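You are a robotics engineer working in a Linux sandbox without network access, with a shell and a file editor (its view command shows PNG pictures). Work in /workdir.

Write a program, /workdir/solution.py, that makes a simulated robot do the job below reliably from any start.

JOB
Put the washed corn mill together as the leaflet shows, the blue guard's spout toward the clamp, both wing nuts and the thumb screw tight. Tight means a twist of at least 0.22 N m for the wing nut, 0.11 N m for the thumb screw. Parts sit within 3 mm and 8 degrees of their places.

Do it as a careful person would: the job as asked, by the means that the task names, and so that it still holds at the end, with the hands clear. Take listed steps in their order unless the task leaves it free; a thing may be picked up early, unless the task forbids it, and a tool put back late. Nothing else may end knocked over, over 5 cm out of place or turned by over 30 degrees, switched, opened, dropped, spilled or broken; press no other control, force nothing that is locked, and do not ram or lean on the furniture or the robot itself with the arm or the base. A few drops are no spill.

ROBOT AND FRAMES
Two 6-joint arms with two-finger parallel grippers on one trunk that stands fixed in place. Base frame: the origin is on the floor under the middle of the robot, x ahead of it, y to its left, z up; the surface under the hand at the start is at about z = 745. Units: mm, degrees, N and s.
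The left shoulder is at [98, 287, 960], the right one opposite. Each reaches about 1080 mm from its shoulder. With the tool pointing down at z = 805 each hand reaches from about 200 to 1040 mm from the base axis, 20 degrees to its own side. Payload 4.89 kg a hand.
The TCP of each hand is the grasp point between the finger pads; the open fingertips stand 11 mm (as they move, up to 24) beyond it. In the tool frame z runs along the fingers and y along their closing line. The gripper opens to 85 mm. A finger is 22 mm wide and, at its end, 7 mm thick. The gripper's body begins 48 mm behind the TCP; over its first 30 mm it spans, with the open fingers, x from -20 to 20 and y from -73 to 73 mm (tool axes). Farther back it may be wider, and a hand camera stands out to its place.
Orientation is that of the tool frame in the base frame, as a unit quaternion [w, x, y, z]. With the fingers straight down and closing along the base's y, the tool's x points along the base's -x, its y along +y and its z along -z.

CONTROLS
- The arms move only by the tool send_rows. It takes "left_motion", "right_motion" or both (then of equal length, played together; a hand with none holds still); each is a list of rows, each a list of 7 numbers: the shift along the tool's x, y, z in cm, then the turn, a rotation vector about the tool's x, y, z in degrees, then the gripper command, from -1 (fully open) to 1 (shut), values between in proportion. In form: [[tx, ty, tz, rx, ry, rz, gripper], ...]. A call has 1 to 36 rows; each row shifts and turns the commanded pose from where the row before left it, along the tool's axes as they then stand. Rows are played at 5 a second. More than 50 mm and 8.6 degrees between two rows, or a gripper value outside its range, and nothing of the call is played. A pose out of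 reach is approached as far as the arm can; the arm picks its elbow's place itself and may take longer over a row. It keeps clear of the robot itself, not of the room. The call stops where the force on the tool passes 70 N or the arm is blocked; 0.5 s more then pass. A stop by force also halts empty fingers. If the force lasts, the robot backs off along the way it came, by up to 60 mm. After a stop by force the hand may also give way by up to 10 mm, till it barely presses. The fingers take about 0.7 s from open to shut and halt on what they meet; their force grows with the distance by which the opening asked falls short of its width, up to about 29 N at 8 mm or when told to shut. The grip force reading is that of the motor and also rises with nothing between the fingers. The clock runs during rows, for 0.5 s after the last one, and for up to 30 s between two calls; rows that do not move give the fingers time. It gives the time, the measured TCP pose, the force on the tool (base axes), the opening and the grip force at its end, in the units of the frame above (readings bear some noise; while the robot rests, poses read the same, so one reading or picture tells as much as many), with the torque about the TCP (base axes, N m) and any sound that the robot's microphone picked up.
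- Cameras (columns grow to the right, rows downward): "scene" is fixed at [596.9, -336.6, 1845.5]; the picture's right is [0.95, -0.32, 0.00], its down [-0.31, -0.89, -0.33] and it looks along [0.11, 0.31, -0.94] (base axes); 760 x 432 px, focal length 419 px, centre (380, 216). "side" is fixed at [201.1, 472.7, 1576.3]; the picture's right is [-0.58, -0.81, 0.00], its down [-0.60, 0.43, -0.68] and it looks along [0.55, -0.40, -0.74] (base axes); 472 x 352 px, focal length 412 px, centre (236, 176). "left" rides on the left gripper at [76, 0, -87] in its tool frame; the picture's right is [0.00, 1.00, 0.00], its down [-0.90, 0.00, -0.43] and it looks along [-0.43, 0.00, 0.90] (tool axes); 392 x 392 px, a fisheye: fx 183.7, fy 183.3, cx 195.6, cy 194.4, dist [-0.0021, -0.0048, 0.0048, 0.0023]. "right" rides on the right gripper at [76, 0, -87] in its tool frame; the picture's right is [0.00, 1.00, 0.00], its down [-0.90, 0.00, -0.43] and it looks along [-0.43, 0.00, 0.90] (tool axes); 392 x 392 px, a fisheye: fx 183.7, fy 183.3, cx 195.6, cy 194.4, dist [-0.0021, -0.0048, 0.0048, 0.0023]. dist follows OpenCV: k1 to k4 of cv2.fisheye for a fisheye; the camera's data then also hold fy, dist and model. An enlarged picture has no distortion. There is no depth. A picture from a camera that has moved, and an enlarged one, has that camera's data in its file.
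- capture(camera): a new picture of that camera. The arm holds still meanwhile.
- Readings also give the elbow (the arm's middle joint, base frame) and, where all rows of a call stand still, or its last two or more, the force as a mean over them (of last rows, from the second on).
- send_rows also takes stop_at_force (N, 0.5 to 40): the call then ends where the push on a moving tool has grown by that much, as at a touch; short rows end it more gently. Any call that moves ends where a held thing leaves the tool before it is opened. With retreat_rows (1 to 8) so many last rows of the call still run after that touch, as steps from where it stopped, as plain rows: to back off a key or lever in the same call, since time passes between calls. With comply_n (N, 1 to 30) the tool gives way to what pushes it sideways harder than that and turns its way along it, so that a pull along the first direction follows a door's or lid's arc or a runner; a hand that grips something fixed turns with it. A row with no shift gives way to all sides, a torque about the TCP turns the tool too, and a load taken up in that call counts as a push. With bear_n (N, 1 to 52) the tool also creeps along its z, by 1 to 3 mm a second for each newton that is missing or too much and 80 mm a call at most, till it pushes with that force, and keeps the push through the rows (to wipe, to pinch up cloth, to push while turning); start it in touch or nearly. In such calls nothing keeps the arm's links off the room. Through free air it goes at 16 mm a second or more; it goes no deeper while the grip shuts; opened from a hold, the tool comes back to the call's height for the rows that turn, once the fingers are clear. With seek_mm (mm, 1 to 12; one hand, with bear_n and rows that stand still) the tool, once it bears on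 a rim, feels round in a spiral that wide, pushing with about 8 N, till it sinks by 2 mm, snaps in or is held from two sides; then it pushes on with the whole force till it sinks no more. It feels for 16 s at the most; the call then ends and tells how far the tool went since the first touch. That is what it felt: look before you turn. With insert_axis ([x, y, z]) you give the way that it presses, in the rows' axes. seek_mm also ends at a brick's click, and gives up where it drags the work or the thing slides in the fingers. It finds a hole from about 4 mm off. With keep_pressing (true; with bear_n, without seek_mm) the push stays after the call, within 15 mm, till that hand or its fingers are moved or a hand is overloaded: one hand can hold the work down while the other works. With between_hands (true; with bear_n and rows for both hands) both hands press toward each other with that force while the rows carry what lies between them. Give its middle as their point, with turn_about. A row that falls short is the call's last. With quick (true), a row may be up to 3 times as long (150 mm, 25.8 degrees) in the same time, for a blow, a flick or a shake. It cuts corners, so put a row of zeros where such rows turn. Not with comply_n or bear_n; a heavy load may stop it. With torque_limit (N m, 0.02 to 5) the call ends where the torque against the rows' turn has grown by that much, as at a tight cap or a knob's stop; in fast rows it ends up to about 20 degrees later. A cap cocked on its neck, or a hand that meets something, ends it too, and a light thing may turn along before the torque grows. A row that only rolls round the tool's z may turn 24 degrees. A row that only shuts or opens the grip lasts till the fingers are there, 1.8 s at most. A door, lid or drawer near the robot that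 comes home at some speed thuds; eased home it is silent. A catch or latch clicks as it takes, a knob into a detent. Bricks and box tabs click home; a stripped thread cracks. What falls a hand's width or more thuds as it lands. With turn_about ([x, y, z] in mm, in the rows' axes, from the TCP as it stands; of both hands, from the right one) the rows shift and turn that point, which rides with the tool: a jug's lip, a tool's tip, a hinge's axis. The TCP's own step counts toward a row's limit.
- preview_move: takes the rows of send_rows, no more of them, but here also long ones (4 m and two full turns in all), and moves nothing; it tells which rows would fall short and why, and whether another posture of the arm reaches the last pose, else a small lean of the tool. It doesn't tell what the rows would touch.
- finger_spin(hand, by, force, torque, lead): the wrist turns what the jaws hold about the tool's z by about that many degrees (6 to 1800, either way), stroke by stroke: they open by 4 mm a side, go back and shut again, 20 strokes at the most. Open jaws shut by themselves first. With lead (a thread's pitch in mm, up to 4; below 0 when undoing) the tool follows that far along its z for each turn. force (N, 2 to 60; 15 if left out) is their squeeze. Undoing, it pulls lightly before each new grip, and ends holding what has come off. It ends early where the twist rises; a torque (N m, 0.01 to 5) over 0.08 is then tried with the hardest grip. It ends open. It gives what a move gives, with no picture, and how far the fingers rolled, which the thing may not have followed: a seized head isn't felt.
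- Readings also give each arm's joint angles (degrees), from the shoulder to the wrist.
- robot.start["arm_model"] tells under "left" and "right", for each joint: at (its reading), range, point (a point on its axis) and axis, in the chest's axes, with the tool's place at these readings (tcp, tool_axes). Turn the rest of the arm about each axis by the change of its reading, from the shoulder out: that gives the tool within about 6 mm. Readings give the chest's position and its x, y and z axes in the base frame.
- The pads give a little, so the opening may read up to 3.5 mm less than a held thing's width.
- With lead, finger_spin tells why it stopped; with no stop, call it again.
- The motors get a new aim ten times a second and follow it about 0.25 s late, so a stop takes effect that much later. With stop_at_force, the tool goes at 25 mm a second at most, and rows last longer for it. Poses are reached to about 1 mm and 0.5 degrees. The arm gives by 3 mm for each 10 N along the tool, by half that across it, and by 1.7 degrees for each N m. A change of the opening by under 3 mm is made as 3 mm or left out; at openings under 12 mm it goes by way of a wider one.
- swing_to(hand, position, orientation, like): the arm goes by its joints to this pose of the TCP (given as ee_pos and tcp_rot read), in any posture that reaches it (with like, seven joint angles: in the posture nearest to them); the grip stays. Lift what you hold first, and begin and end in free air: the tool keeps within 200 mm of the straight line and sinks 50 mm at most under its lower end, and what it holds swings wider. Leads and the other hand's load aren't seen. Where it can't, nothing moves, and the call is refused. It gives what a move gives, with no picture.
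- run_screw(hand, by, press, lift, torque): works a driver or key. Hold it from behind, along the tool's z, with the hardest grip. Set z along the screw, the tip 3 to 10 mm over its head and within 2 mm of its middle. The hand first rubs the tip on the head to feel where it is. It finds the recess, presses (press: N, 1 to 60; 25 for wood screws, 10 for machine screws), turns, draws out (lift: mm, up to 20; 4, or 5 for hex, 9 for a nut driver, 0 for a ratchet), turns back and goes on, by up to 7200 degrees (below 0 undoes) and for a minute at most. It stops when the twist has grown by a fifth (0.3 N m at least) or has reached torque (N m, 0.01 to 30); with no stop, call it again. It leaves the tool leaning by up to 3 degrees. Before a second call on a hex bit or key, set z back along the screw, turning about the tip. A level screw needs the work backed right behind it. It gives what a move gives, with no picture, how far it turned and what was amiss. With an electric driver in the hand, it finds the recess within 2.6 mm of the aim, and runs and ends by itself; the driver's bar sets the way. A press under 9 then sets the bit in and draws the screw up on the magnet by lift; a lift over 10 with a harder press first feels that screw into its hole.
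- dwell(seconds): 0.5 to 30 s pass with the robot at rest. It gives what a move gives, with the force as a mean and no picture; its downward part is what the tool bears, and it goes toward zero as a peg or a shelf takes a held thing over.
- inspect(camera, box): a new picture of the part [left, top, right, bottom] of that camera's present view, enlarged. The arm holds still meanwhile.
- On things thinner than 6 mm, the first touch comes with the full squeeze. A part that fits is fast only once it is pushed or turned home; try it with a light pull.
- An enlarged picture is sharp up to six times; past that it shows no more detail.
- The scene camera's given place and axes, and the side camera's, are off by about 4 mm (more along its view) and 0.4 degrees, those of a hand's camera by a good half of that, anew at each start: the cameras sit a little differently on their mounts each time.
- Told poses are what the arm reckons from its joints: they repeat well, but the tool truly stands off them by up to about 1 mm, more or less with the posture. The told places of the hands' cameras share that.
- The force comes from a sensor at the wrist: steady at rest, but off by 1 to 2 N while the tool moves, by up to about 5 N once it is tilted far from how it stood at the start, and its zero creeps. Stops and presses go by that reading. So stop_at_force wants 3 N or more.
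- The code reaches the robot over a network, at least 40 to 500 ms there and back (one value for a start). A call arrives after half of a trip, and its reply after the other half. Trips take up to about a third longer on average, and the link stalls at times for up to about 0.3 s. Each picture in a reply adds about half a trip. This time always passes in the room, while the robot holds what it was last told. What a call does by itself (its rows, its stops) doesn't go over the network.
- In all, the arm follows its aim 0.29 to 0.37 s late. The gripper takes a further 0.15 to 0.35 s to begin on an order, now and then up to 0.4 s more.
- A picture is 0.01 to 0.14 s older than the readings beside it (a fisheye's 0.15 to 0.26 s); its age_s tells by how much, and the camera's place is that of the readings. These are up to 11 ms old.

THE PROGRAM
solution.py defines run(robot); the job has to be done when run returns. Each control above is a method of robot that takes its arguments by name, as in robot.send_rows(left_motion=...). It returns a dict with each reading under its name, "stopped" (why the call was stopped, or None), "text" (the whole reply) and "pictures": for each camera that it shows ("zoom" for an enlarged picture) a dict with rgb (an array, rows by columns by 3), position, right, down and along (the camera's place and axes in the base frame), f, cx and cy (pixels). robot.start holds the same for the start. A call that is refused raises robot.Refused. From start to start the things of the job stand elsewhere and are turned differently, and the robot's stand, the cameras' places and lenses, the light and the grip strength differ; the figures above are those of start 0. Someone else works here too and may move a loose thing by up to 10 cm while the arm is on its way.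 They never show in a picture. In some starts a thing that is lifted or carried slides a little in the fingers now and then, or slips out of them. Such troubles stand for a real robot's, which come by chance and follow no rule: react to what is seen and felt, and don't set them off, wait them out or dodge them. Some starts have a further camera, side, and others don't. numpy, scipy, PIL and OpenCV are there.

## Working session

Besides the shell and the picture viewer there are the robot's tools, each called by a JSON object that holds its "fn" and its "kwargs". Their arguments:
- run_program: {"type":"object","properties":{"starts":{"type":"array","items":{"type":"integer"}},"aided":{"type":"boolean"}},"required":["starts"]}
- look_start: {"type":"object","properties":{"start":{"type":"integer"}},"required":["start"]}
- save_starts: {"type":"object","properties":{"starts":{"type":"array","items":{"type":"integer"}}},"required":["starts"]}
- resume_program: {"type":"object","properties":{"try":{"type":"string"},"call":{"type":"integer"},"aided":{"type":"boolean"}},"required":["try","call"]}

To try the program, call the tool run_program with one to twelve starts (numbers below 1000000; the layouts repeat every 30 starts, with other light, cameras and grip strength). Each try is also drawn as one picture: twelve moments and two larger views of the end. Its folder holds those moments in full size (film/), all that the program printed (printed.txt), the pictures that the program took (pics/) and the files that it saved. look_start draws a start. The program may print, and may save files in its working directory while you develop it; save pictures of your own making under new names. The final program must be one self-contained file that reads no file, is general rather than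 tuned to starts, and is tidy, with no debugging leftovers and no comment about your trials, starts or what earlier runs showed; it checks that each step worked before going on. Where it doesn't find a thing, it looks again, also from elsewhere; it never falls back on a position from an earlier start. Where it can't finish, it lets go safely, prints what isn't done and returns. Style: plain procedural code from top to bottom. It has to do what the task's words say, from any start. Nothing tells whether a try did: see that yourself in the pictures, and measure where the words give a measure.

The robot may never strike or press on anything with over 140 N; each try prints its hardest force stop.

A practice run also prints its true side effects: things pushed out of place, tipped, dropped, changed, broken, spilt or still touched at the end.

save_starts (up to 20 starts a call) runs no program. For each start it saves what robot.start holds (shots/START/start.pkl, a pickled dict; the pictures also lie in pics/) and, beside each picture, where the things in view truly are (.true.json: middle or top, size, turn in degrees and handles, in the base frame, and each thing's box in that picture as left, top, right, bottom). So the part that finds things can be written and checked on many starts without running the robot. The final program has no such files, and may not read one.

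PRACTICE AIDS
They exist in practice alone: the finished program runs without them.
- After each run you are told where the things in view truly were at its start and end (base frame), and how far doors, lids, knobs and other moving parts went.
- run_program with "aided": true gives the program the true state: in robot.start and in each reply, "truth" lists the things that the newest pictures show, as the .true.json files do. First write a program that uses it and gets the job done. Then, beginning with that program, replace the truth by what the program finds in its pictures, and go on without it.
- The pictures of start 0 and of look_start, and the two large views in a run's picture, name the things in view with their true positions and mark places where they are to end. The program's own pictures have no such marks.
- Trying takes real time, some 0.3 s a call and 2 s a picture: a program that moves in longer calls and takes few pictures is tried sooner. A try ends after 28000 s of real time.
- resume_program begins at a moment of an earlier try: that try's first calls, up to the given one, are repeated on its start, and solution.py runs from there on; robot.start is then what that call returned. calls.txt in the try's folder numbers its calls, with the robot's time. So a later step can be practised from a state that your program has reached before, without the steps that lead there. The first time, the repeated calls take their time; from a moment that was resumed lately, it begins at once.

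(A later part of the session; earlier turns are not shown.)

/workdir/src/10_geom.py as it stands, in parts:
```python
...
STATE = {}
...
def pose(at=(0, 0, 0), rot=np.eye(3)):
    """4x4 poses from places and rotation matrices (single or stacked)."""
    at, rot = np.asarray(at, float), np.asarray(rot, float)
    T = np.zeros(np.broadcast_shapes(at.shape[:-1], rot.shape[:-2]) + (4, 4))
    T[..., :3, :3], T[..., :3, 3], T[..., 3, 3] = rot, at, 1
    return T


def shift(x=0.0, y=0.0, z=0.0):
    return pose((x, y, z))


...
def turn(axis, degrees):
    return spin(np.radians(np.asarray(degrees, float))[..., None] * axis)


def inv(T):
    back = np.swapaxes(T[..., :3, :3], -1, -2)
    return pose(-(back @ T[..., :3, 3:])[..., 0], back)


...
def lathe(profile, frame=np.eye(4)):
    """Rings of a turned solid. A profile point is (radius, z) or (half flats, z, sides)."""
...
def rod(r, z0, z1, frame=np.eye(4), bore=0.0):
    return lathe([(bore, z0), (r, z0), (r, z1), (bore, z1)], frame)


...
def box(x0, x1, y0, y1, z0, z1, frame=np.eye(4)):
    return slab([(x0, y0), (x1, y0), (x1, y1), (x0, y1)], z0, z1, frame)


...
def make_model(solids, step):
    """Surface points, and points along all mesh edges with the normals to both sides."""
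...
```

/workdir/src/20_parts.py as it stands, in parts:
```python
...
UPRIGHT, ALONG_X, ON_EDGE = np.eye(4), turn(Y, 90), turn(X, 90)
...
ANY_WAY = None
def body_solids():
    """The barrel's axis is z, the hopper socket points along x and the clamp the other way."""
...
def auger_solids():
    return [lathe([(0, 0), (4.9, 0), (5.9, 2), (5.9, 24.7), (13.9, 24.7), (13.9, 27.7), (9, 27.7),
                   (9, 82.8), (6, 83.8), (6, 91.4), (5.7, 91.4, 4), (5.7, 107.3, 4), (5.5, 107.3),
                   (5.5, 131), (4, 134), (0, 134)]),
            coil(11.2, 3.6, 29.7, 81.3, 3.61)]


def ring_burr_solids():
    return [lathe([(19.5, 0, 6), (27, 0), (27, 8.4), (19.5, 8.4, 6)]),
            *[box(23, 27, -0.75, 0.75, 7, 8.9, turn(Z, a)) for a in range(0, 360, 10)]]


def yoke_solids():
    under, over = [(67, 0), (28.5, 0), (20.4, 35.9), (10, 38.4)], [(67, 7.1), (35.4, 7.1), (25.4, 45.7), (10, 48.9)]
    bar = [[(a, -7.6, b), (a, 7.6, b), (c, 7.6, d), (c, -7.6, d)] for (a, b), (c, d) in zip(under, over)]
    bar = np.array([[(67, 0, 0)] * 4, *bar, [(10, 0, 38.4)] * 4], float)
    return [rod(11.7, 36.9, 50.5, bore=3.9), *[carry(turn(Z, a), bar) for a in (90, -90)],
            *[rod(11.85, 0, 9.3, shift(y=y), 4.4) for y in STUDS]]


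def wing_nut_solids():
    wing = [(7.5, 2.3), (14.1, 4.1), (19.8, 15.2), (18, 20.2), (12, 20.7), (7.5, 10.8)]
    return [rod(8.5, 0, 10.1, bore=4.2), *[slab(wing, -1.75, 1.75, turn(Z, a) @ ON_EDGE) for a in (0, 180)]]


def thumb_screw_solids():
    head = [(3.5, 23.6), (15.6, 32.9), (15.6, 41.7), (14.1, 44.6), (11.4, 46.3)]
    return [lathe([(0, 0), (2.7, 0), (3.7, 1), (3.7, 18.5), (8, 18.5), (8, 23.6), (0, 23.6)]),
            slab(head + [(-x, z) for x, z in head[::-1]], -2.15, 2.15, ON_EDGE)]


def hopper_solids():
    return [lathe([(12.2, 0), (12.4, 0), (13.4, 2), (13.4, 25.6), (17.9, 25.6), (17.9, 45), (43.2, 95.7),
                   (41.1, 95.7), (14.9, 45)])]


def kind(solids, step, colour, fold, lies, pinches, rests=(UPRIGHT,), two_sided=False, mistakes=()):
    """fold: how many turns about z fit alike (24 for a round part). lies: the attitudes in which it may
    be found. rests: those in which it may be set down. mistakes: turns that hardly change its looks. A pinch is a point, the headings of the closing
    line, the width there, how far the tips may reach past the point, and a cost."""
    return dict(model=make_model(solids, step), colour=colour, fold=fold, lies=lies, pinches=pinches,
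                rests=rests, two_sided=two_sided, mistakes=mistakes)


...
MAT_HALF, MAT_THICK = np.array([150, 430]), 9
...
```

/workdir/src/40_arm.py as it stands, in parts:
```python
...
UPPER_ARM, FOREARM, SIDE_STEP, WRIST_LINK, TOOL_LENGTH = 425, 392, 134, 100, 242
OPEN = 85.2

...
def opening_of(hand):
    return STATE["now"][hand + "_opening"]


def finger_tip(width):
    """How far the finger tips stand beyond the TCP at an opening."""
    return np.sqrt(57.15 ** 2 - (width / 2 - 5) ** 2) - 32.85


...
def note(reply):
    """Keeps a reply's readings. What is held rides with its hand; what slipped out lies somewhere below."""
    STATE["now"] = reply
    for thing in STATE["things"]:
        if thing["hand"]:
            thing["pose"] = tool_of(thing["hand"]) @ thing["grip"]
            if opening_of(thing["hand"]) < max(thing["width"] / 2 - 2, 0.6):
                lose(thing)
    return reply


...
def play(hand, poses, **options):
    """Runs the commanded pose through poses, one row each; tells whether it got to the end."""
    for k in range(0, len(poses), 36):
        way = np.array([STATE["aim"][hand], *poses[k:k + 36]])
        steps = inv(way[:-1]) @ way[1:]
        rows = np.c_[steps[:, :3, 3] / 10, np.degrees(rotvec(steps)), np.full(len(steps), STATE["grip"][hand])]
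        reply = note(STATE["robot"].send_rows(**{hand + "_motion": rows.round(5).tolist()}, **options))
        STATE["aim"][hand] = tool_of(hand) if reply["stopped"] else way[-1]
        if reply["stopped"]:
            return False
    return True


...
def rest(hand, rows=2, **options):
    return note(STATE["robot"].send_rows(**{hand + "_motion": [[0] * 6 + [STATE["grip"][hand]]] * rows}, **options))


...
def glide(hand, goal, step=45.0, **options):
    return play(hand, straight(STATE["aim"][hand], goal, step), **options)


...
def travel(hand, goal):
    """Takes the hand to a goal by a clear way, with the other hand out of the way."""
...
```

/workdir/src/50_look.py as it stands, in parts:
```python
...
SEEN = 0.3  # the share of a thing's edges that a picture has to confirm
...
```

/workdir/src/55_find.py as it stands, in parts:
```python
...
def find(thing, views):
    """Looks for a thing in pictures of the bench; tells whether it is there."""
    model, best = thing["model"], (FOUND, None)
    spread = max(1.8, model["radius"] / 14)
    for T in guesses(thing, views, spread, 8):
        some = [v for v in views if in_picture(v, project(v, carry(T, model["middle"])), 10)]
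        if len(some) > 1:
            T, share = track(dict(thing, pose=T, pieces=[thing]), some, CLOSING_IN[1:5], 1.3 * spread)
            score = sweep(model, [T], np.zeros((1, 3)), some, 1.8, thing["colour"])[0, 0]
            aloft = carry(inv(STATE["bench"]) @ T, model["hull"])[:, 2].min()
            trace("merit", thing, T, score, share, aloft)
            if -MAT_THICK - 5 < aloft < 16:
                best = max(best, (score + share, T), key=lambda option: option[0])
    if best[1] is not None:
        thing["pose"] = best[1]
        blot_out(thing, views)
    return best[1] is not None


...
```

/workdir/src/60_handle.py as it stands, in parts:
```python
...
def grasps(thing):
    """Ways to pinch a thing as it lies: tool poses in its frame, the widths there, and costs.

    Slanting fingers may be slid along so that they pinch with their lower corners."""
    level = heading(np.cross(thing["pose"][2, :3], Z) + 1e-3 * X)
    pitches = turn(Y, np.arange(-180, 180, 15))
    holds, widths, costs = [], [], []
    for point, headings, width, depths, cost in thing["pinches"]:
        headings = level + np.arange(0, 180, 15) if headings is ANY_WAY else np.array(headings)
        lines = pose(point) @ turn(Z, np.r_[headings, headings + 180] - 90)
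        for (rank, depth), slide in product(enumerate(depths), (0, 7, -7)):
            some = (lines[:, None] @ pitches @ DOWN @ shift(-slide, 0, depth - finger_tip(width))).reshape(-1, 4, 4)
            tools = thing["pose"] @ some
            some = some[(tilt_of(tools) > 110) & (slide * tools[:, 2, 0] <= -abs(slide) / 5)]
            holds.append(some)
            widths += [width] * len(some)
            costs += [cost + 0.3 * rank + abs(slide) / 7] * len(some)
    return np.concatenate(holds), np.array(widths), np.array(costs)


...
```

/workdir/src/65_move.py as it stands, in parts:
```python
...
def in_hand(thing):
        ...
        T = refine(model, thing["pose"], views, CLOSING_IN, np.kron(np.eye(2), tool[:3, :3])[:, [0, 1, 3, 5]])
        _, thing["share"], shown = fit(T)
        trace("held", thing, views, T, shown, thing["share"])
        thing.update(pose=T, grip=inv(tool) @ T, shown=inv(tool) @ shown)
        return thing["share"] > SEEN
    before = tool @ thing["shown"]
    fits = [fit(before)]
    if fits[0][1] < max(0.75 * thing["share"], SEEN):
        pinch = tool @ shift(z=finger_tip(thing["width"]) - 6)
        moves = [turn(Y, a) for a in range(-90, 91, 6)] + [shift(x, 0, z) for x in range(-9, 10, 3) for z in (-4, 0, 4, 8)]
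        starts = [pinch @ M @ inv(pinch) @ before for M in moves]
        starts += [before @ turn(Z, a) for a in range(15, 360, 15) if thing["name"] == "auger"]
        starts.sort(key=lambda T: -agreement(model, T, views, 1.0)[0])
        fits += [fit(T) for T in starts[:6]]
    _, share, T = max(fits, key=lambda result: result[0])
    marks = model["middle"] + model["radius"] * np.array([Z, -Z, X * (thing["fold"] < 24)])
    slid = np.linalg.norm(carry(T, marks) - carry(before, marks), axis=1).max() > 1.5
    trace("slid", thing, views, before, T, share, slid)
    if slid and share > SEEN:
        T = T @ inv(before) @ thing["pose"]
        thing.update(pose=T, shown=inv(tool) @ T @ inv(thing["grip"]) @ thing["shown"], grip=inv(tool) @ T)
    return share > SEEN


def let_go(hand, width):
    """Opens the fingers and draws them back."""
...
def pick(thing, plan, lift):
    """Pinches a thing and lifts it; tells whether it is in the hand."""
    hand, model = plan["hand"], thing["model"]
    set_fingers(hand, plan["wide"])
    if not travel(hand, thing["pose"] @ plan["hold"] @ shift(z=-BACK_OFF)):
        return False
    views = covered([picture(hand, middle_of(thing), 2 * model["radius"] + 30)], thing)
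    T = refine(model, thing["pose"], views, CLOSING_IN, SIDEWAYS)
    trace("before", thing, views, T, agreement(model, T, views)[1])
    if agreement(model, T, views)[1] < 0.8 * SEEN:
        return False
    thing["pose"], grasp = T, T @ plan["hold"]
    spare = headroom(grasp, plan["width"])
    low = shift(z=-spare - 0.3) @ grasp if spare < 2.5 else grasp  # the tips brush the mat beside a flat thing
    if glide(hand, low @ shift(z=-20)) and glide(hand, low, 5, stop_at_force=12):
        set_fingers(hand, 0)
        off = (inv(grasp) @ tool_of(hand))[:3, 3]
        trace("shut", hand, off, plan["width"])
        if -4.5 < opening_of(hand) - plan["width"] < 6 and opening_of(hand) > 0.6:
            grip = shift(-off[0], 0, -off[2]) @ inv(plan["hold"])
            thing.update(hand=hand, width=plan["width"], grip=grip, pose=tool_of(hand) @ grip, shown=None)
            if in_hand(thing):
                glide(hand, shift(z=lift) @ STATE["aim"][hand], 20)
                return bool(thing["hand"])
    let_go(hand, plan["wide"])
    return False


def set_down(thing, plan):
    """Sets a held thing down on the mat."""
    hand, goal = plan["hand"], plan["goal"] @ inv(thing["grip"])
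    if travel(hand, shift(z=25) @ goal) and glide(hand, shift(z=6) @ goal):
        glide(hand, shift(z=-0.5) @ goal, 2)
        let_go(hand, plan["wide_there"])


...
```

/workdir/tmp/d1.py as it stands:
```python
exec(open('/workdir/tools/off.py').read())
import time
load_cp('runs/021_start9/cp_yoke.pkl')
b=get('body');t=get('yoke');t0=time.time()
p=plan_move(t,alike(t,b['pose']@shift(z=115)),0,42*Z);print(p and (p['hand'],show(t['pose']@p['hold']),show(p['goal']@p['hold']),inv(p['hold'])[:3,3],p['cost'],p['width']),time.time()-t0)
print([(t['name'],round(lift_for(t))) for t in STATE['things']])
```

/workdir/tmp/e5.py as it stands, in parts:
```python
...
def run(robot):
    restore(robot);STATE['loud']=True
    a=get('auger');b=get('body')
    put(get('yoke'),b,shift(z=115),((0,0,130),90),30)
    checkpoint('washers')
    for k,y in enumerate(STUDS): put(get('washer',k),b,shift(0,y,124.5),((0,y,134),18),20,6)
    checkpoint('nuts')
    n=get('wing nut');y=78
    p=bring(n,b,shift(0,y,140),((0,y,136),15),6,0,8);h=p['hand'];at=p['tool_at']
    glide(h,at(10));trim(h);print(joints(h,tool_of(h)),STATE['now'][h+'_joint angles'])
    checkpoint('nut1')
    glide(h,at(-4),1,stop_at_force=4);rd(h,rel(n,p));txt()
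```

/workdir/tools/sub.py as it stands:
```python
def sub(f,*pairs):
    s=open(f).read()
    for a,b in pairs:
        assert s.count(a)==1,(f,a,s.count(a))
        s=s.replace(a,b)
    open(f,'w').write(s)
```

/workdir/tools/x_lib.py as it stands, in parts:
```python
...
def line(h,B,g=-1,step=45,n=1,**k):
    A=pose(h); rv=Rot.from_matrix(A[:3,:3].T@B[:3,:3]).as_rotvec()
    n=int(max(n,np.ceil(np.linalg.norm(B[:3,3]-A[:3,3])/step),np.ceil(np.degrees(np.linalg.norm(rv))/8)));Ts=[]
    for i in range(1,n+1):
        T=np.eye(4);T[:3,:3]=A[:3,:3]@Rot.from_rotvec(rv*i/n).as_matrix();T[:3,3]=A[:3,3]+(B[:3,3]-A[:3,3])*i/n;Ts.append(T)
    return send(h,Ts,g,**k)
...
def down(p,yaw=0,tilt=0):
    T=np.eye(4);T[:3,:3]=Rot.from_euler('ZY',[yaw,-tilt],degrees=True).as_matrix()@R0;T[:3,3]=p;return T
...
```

View /workdir/tmp/a.png

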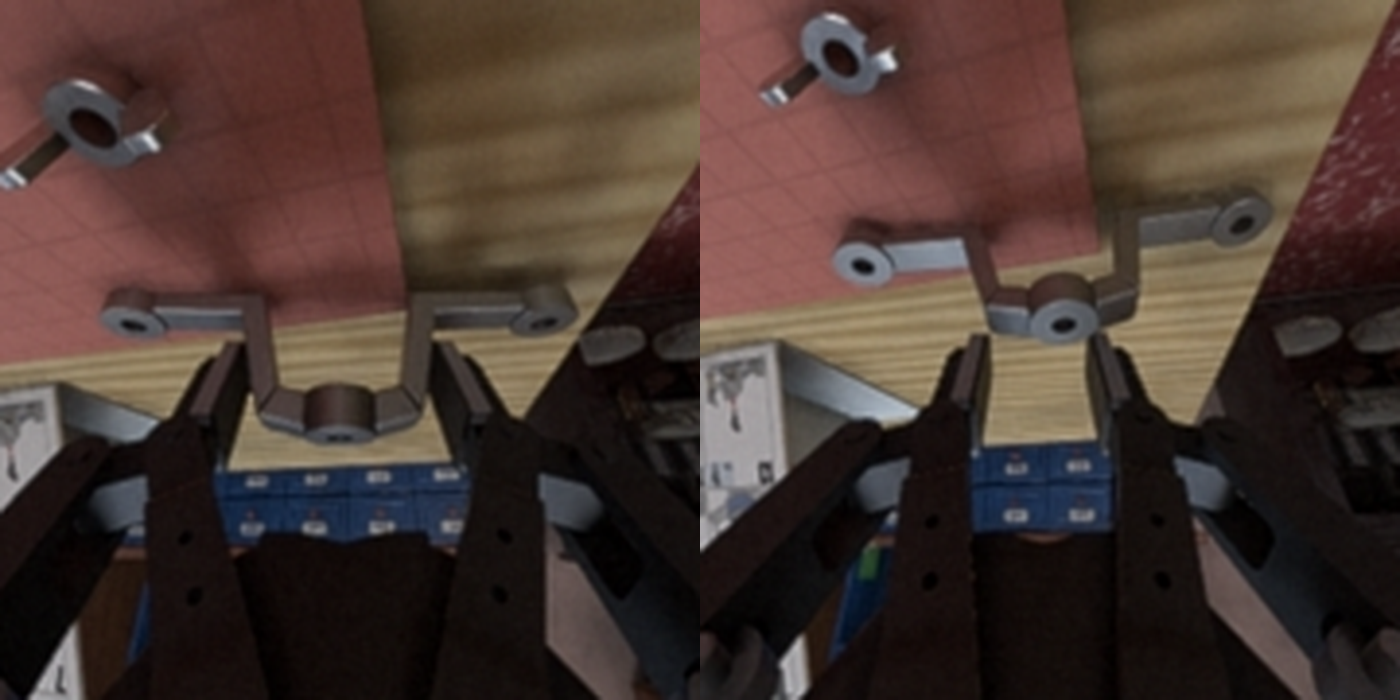

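```bash
cd /workdir && PYTHONPATH=tools python3 - <<'E'
from sub import sub
s=open('src/20_parts.py').read()
a=s.index('def kind(');b=s.index('PAIRS =')
s=s[:a]+'''def pinch(z, width, depths, headings=ANY_WAY, slope=0, x=0, cost=0):
    """A place to pinch a part: the width there, how far the tips may reach past it, and the closing line."""
    return (x, 0, z), width, depths, headings, slope, cost


def kind(solids, step, colour, fold, lies, pinches, rests=(UPRIGHT,), two_sided=False, mistakes=()):
    """A kind of part.

    fold: how many turns about z fit alike (24 for a round part). lies: the attitudes in which it may be
    found. rests: those in which it may be set down. mistakes: turns that hardly change its looks."""
    return dict(model=make_model(solids, step), colour=colour, fold=fold, lies=lies, pinches=pinches,
                rests=rests, two_sided=two_sided, mistakes=mistakes)


def tipped(*degrees, axis=X):
    return list(turn(axis, degrees))


KINDS = {
    "body": kind(body_solids(), 1.0, "steel", 1, [UPRIGHT], [pinch(55, 26, (14, 10), (90,), x=-56)]),
    "hopper": kind(hopper_solids(), 1.0, "blue", 24, tipped(90, 72, 180), [pinch(37.5, 35.8, (12, 8))]),
    "yoke": kind(yoke_solids(), 1.0, "steel", 2, tipped(0, 90, axis=Y),
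                 [pinch(44, 23.4, (6, 3), (0,)), pinch(44, 26.5, (8,), (0,), 22, cost=3),
                  pinch(43.7, 13.6, (9, 6), (0,), 90, cost=2)], tipped(0, 22, -22, axis=Y)),
    "auger": kind(auger_solids(), 0.8, "steel", 24, [UPRIGHT, *ALONG_X @ turn(Z, np.arange(3) * 120)],
                  [pinch(100, 11.4, (9, 6, 4), (0, 90)), pinch(100, 13, (9, 6, 4), cost=1.5)],
                  ALONG_X @ turn(Z, np.arange(4) * 90), mistakes=tipped(60, 120, 180, 240, 300, axis=Z)),
    "guard": kind([rod(30.35, 0, 21.6, bore=28.3), box(-51.9, -30.5, -11.75, 11.75, 0, 18.5)], 0.6, "blue", 1,
                  [UPRIGHT], [pinch(11, 60.7, (7, 4), (60, 75, 90, 105, 120)),
                              pinch(10, 23.5, (6, 3), (90,), x=-42, cost=2)], mistakes=tipped(180)),
    "hub burr": kind([lathe([(6.5, 0.85, 4), (27, 0.85), (27, 5.9), (13, 10), (12.95, 19), (6.5, 19, 4)])], 0.6,
                     "steel", 4, tipped(0, 180), [pinch(14.5, 26, (3.5, 2)), pinch(3.5, 54, (8, 5, 2), cost=3)]),
    "ring burr": kind(ring_burr_solids(), 0.6, "steel", 6, [UPRIGHT], [pinch(4.5, 47, (3, 2), (0, 60, 120))],
                      mistakes=tipped(180)),
    "thumb screw": kind(thumb_screw_solids(), 0.6, "steel", 2, tipped(0, 106, 76),
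                        [pinch(37, 4.3, (8, 4), (90,)), pinch(21, 16, (5, 3), cost=1)], ()),
    "wing nut": kind(wing_nut_solids(), 0.6, "steel", 2, tipped(0, 90, 120),
                     [pinch(5, 17, (3, 2), (90,)), pinch(5, 17, (3, 2), (72, 108), cost=1),
                      pinch(15, 39.6, (6, 2), (0,), cost=2)], tipped(0, 32, -32)),
    "cup": kind([lathe([(0, 7), (6.1, 7), (6.1, 0), (12.45, 0), (12.45, 11.3), (7.5, 12.4), (0, 13)])], 0.6,
                "steel", 24, tipped(0, 90, 180), [pinch(5.5, 25, (6, 3.5, 2))], tipped(0, 90)),
    "thrust ring": kind([rod(13.7, 0, 5.9, bore=6.1)], 0.6, "brass", 24, tipped(0, 90),
                        [pinch(3, 27.4, (6, 2, 1, 0))], two_sided=True),
    "sleeve": kind([rod(8.9, 0.3, 29.7, bore=4.4)], 0.6, "brass", 24, tipped(0, 90),
                   [pinch(15, 18, (6, 3, 0))], two_sided=True),
    "spring": kind([lathe([(8.4, 1.8), (9.4, 0.8), (9.9, 0.8), (10.9, 1.8), (10.9, 11.8), (9.9, 12.8), (9.4, 12.8),
                           (8.4, 11.8)])], 0.6, "green", 24, tipped(0, 90), [pinch(7, 22, (5, 3))], two_sided=True),
    "washer": kind([rod(11, 0.4, 3.5, bore=4.4)], 0.6, "red", 24, [UPRIGHT, shift(z=10)],
                   [pinch(2, 22, (5, 1.2, 0.6))], two_sided=True),
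}
'''+s[b:]
open('src/20_parts.py','w').write(s)
sub('src/60_handle.py',
('for point, headings, width, depths, cost in','for point, width, depths, headings, slope, cost in'),
('''        lines = pose(point) @ turn(Z, np.r_[headings, headings + 180] - 90)
''','''        lines = np.concatenate([pose(point) @ turn(Z, np.r_[headings, headings + 180] - 90) @ turn(X, a)
                                for a in {slope, -slope}])
'''))
sub('src/40_arm.py',
('''< max(thing["width"] / 2 - 2, 0.6):''','''< SHUT:'''),
('OPEN = 85.2','OPEN, SHUT = 85.2, 0.6'),
('''        if reply["stopped"]:
            return False
''','''        if reply["stopped"]:
            rest(hand, 3)
            return False
'''))
sub('src/65_move.py',
('''        pinch = tool @ shift(z=finger_tip(thing["width"]) - 6)
        moves = [turn(Y, a) for a in range(-90, 91, 6)] + [shift(x, 0, z) for x in range(-9, 10, 3) for z in (-4, 0, 4, 8)]
        starts = [pinch @ M @ inv(pinch) @ before for M in moves]
''','''        pads = tool @ shift(z=finger_tip(thing["width"]) - 6)
        moves = [*turn(Y, range(-90, 91, 6)), *turn(X, range(-24, 25, 8)),
                 *[shift(x, 0, z) for x in range(-9, 10, 3) for z in (-4, 0, 4, 8)]]
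        starts = [pads @ M @ inv(pads) @ before for M in moves]
'''),
('''    if slid and share > SEEN:
''','''    sure = share > max(0.62 * thing["share"], SEEN)
    if slid and sure:
'''),
('''    return share > SEEN


def let_go''','''    return sure


def let_go'''),
('opening_of(hand) > 0.6','opening_of(hand) > SHUT'),
('''                glide(hand, shift(z=lift) @ STATE["aim"][hand], 20)
                return bool(thing["hand"])
''','''                if glide(hand, shift(z=lift) @ STATE["aim"][hand], 20) and thing["hand"]:
                    return True
'''),
('''    if travel(hand, shift(z=25) @ goal) and glide(hand, shift(z=6) @ goal):
        glide(hand, shift(z=-0.5) @ goal, 2)
''','''    if travel(hand, shift(z=25) @ goal):
        if glide(hand, shift(z=6) @ goal, 4, stop_at_force=8):
            glide(hand, shift(z=-0.5) @ goal, 2, stop_at_force=8)
'''))
sub('src/55_find.py',('if -MAT_THICK - 5 < aloft < 16:','if -MAT_THICK - 4 - model["radius"] / 6 < aloft < 16:'))
E
./py tmp/d1.py; ./py tools/build.py tools/x_aid.py tmp/e4lib.py tmp/e5.py runs/021_start9/cp_yoke.pkl; sed -i "s/STATE\['loud'\]=True/pass/" tmp/e5.py; ./py tools/build.py tools/x_aid.py tmp/e4lib.py tmp/e5.py runs/021_start9/cp_yoke.pkl
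```

```text
('left', '[1042.34  377.    812.6 ] yaw -103.4 tilt 158.0', '[796.27  -9.98 927.94] yaw -119.1 tilt 158.0', array([-0.  , 16.48, 56.5 ]), np.float64(6.837978191238852), np.float64(26.5)) 0.08754444122314453
[('body', 160), ('hopper', 52), ('yoke', 30), ('auger', 159), ('guard', 33), ('hub burr', 66), ('ring burr', 70), ('thumb screw', 30), ('wing nut', 30), ('wing nut', 30), ('cup', 30), ('thrust ring', 30), ('sleeve', 75), ('sleeve', 75), ('spring', 41), ('washer', 30), ('washer', 30)]
resume at call 388
resume at call 388
```

{"fn": "resume_program", "kwargs": {"try": "021_start9", "call": 388, "aided": true}}

```text
start 9: the program ran to its end; ended at 878 s after 96 calls; force stops 0; side effects: mill nut0 is still touched; picture: runs/023_start9/film.png
truly, at the start (base frame, mm): mill body middle [836.0, -21.0, 826.0], turned -1.0 degrees; auger middle [827.0, -159.0, 769.0], turned 107.0 degrees; ring burr middle [902.0, 385.0, 758.0], turned -49.0 degrees; hub burr middle [884.0, 271.0, 763.0], turned -89.0 degrees; meal guard middle [896.0, 177.0, 765.0], turned -179.0 degrees; thrust ring middle [1017.0, -357.0, 757.0], turned 140.0 degrees; mill spring middle [963.0, -390.0, 761.0], turned -28.0 degrees; thrust cup middle [1067.0, -337.0, 760.0], turned 158.0 degrees; mill yoke middle [1048.0, 377.0, 779.0], turned -13.0 degrees; spacer sleeve middle [828.0, 398.0, 769.0], turned -30.0 degrees; fibre washer middle [804.0, 240.0, 766.0], turned -89.0 degrees; spacer sleeve middle [831.0, 340.0, 769.0], turned 156.0 degrees; fibre washer middle [805.0, 180.0, 766.0], turned -89.0 degrees; mill hopper middle [837.0, -269.0, 796.0], turned 91.0 degrees; wing nut middle [961.0, 348.0, 764.0], turned -89.0 degrees; wing nut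 middle [940.0, 244.0, 764.0], turned 76.0 degrees
truly, at the end (base frame, mm): mill body middle [843.0, -36.0, 826.0], turned 151.0 degrees; hub burr middle [801.0, -13.0, 857.0], turned -116.0 degrees; meal guard middle [810.0, -17.0, 850.0], turned 150.0 degrees; thrust ring middle [801.0, -12.0, 870.0], turned 141.0 degrees; mill spring middle [800.0, -13.0, 880.0], turned -5.0 degrees; thrust cup middle [800.0, -13.0, 893.0], turned 169.0 degrees; mill yoke middle [801.0, -13.0, 894.0], turned -29.0 degrees; spacer sleeve middle [840.0, 56.0, 854.0], turned -68.0 degrees; fibre washer middle [764.0, -80.0, 881.0], turned -112.0 degrees; spacer sleeve middle [763.0, -81.0, 854.0], turned 133.0 degrees; fibre washer middle [839.0, 56.0, 881.0], turned -103.0 degrees; mill hopper middle [837.0, -269.0, 796.0], turned 91.0 degrees; wing nut middle [763.0, -80.0, 902.0], turned 152.0 degrees; wing nut middle [940.0, 244.0, 764.0], turned 76.0 degrees; thumb screw middle [842.0, -390.0, 762.0], turned -14.0 degrees; red board middle [919.0, -28.0, 770.0], turned -89.0 degrees
 1
   797.7 rel [-0.45  0.12  5.41] yaw 0.0 tilt 0.1 [762.9, -81.2, 905.2] F [-0.3, -0.7, 1.2] M [0.11, -0.05, -0.01] open 22.0 | 
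 806.1 check   washer [762.97 -80.56 878.47] yaw -80.0 tilt 0.0 moved [-0.16  1.01 -0.42] [ 0.   0.  -5.9] share 0.80 2
  RESULT rel [-1.02  0.12 -0.42] yaw -5.9 tilt 0.0 in body [  0.67  77.87 124.08] yaw 129.1 tilt 0.0
===== washer 806.1
 815.7 locate  washer [804.86 179.28 763.79] yaw -44.3 tilt 0.0 moved [-0.23  0.03 -0.75] [ 0.  0. -6.] share 0.87 2
 815.7 plan    washer left pick [804.86 179.28 784.77] yaw -179.3 tilt 180.0 place [839.34  55.32 905.87] yaw 165.9 tilt 180.0 wide 44 35 cost 1.3
 820.0 before  washer [804.67 179.34 763.79] yaw -44.3 tilt 0.0 moved [-0.19  0.06  0.  ] [0. 0. 0.] share 0.86 1
   825.3 shut off [-0.03 -0.54  0.37] want 22.0 [804.7, 178.8, 784.4] F [0.0, -0.6, 1.3] M [0.1, 0.0, 0.0] open 22.0 | 
 825.3 held    [-0.1 -0.1  0. ] [ 0.2 -0.1 31.1] shown [-0.34  0.01  0.49] [-0.1 -0.1 11. ] 0.77
 830.8 target  body [800.3  -13.41 754.38] yaw 150.9 tilt 0.0 moved [-1.11 -0.57  0.  ] [0. 0. 0.] share 0.57 1
   835.7 rel [-0.12 -0.1   6.1 ] yaw -0.0 tilt 0.1 [838.1, 54.9, 905.6] F [-0.2, -0.6, 1.0] M [0.11, -0.05, 0.01] open 22.0 | 
 844.1 check   washer [838.27  54.96 878.57] yaw -79.1 tilt 0.0 moved [ 0.04  0.21 -0.32] [ 0.  0. 10.] share 0.76 2
  RESULT rel [-0.21  0.04 -0.32] yaw 10.0 tilt 0.0 in body [  0.76 -77.16 124.18] yaw 130.0 tilt 0.0
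CHECKPOINT nuts call 465 t 845.8
 855.1 locate  wing nut [960.73 346.56 752.88] yaw 90.5 tilt 0.0 moved [ 0.16  0.17 -0.17] [ 0.   0.  -0.6] share 0.70 2
 855.1 plan    wing nut left pick [960.73 346.56 779.07] yaw -89.5 tilt 180.0 place [763.49 -81.   920.58] yaw 150.9 tilt 180.0 wide 39 39 cost 1.8
 858.8 before  wing nut [960.34 346.94 752.88] yaw 90.5 tilt 0.0 moved [-0.39  0.38  0.  ] [0. 0. 0.] share 0.66 1
   864.1 shut off [ 0.35 -0.65  1.57] want 17.0 [961.0, 346.6, 777.5] F [0.0, -0.3, 1.4] M [0.08, -0.05, -0.01] open 18.0 | 
 864.1 held    [-0.09 -0.02 -0.  ] [0.3  0.01 0.7 ] shown [ 1.3   0.   -1.83] [-0.32  1.8  -0.01] 0.79
 872.0 target  body [800.03 -12.96 754.38] yaw 150.9 tilt 0.0 moved [-1.39 -0.12  0.  ] [0. 0. 0.] share 0.62 1
[-26.7   57.83  34.47  -0.24   0.52  -2.01] [26.7, 57.8, 0.0, 34.5, 92.6, 90.5, -2.0]
CHECKPOINT nut1 call 483 t 874.1
   877.9 rel [ 0.33  0.31 -4.11] yaw -0.3 tilt 0.2 [762.2, -80.9, 914.9] F [0.0, -1.0, 1.0] M [0.05, -0.03, 0.0] open 18.0 | 
      TEXT left joints allow a turn about the tool's z of: [170.0, -170.0]
```

```bash
cd /workdir && ls && ls src tools tmp | head -120 && wc -l src/*.py
```

```text
pics
py
runs
shots
solution.py
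src
start0
tmp
tools
src:
10_geom.py
20_parts.py
30_fit.py
40_arm.py
50_look.py
55_find.py
60_handle.py
65_move.py
68_body.py
70_steps.py
80_run.py

tmp:
a.png
aug.pkl
b.png
body.pkl
c.png
col.pkl
d1.py
d2.py
d3.py
d4.py
d5.py
e1.py
e2.py
e3.py
e3lib.py
e4.py
e4lib.py
e5.py
e6.py
f0.py
f1.py
f2.log
f2.py
f3.py
f4.py
f5.py
f6.py
found0.pkl
found1.pkl
found10.pkl
found11.pkl
found12.pkl
found13.pkl
found16.pkl
found17.pkl
found19.pkl
found2.pkl
found3.pkl
found4.pkl
found5.pkl
found6.pkl
found7.pkl
found8.pkl
found9.pkl
furn.pkl
mount.pkl
o1.txt
o2.txt
prof
v.py
v2.py
v3.py
v4.py
v5.py
v6.py
v7.py
v8.py

tools:
build.py
dev.py
mock.py
mont.py
off.py
pk.py
scans.py
shapefit.py
snaps.py
sub.py
truth.py
x_aid.py
x_lib.py
x_lib2.py
  168 src/10_geom.py
  134 src/20_parts.py
  186 src/30_fit.py
  251 src/40_arm.py
  159 src/50_look.py
  212 src/55_find.py
  103 src/60_handle.py
  181 src/65_move.py
   63 src/68_body.py
   37 src/70_steps.py
   15 src/80_run.py
 1509 total
```

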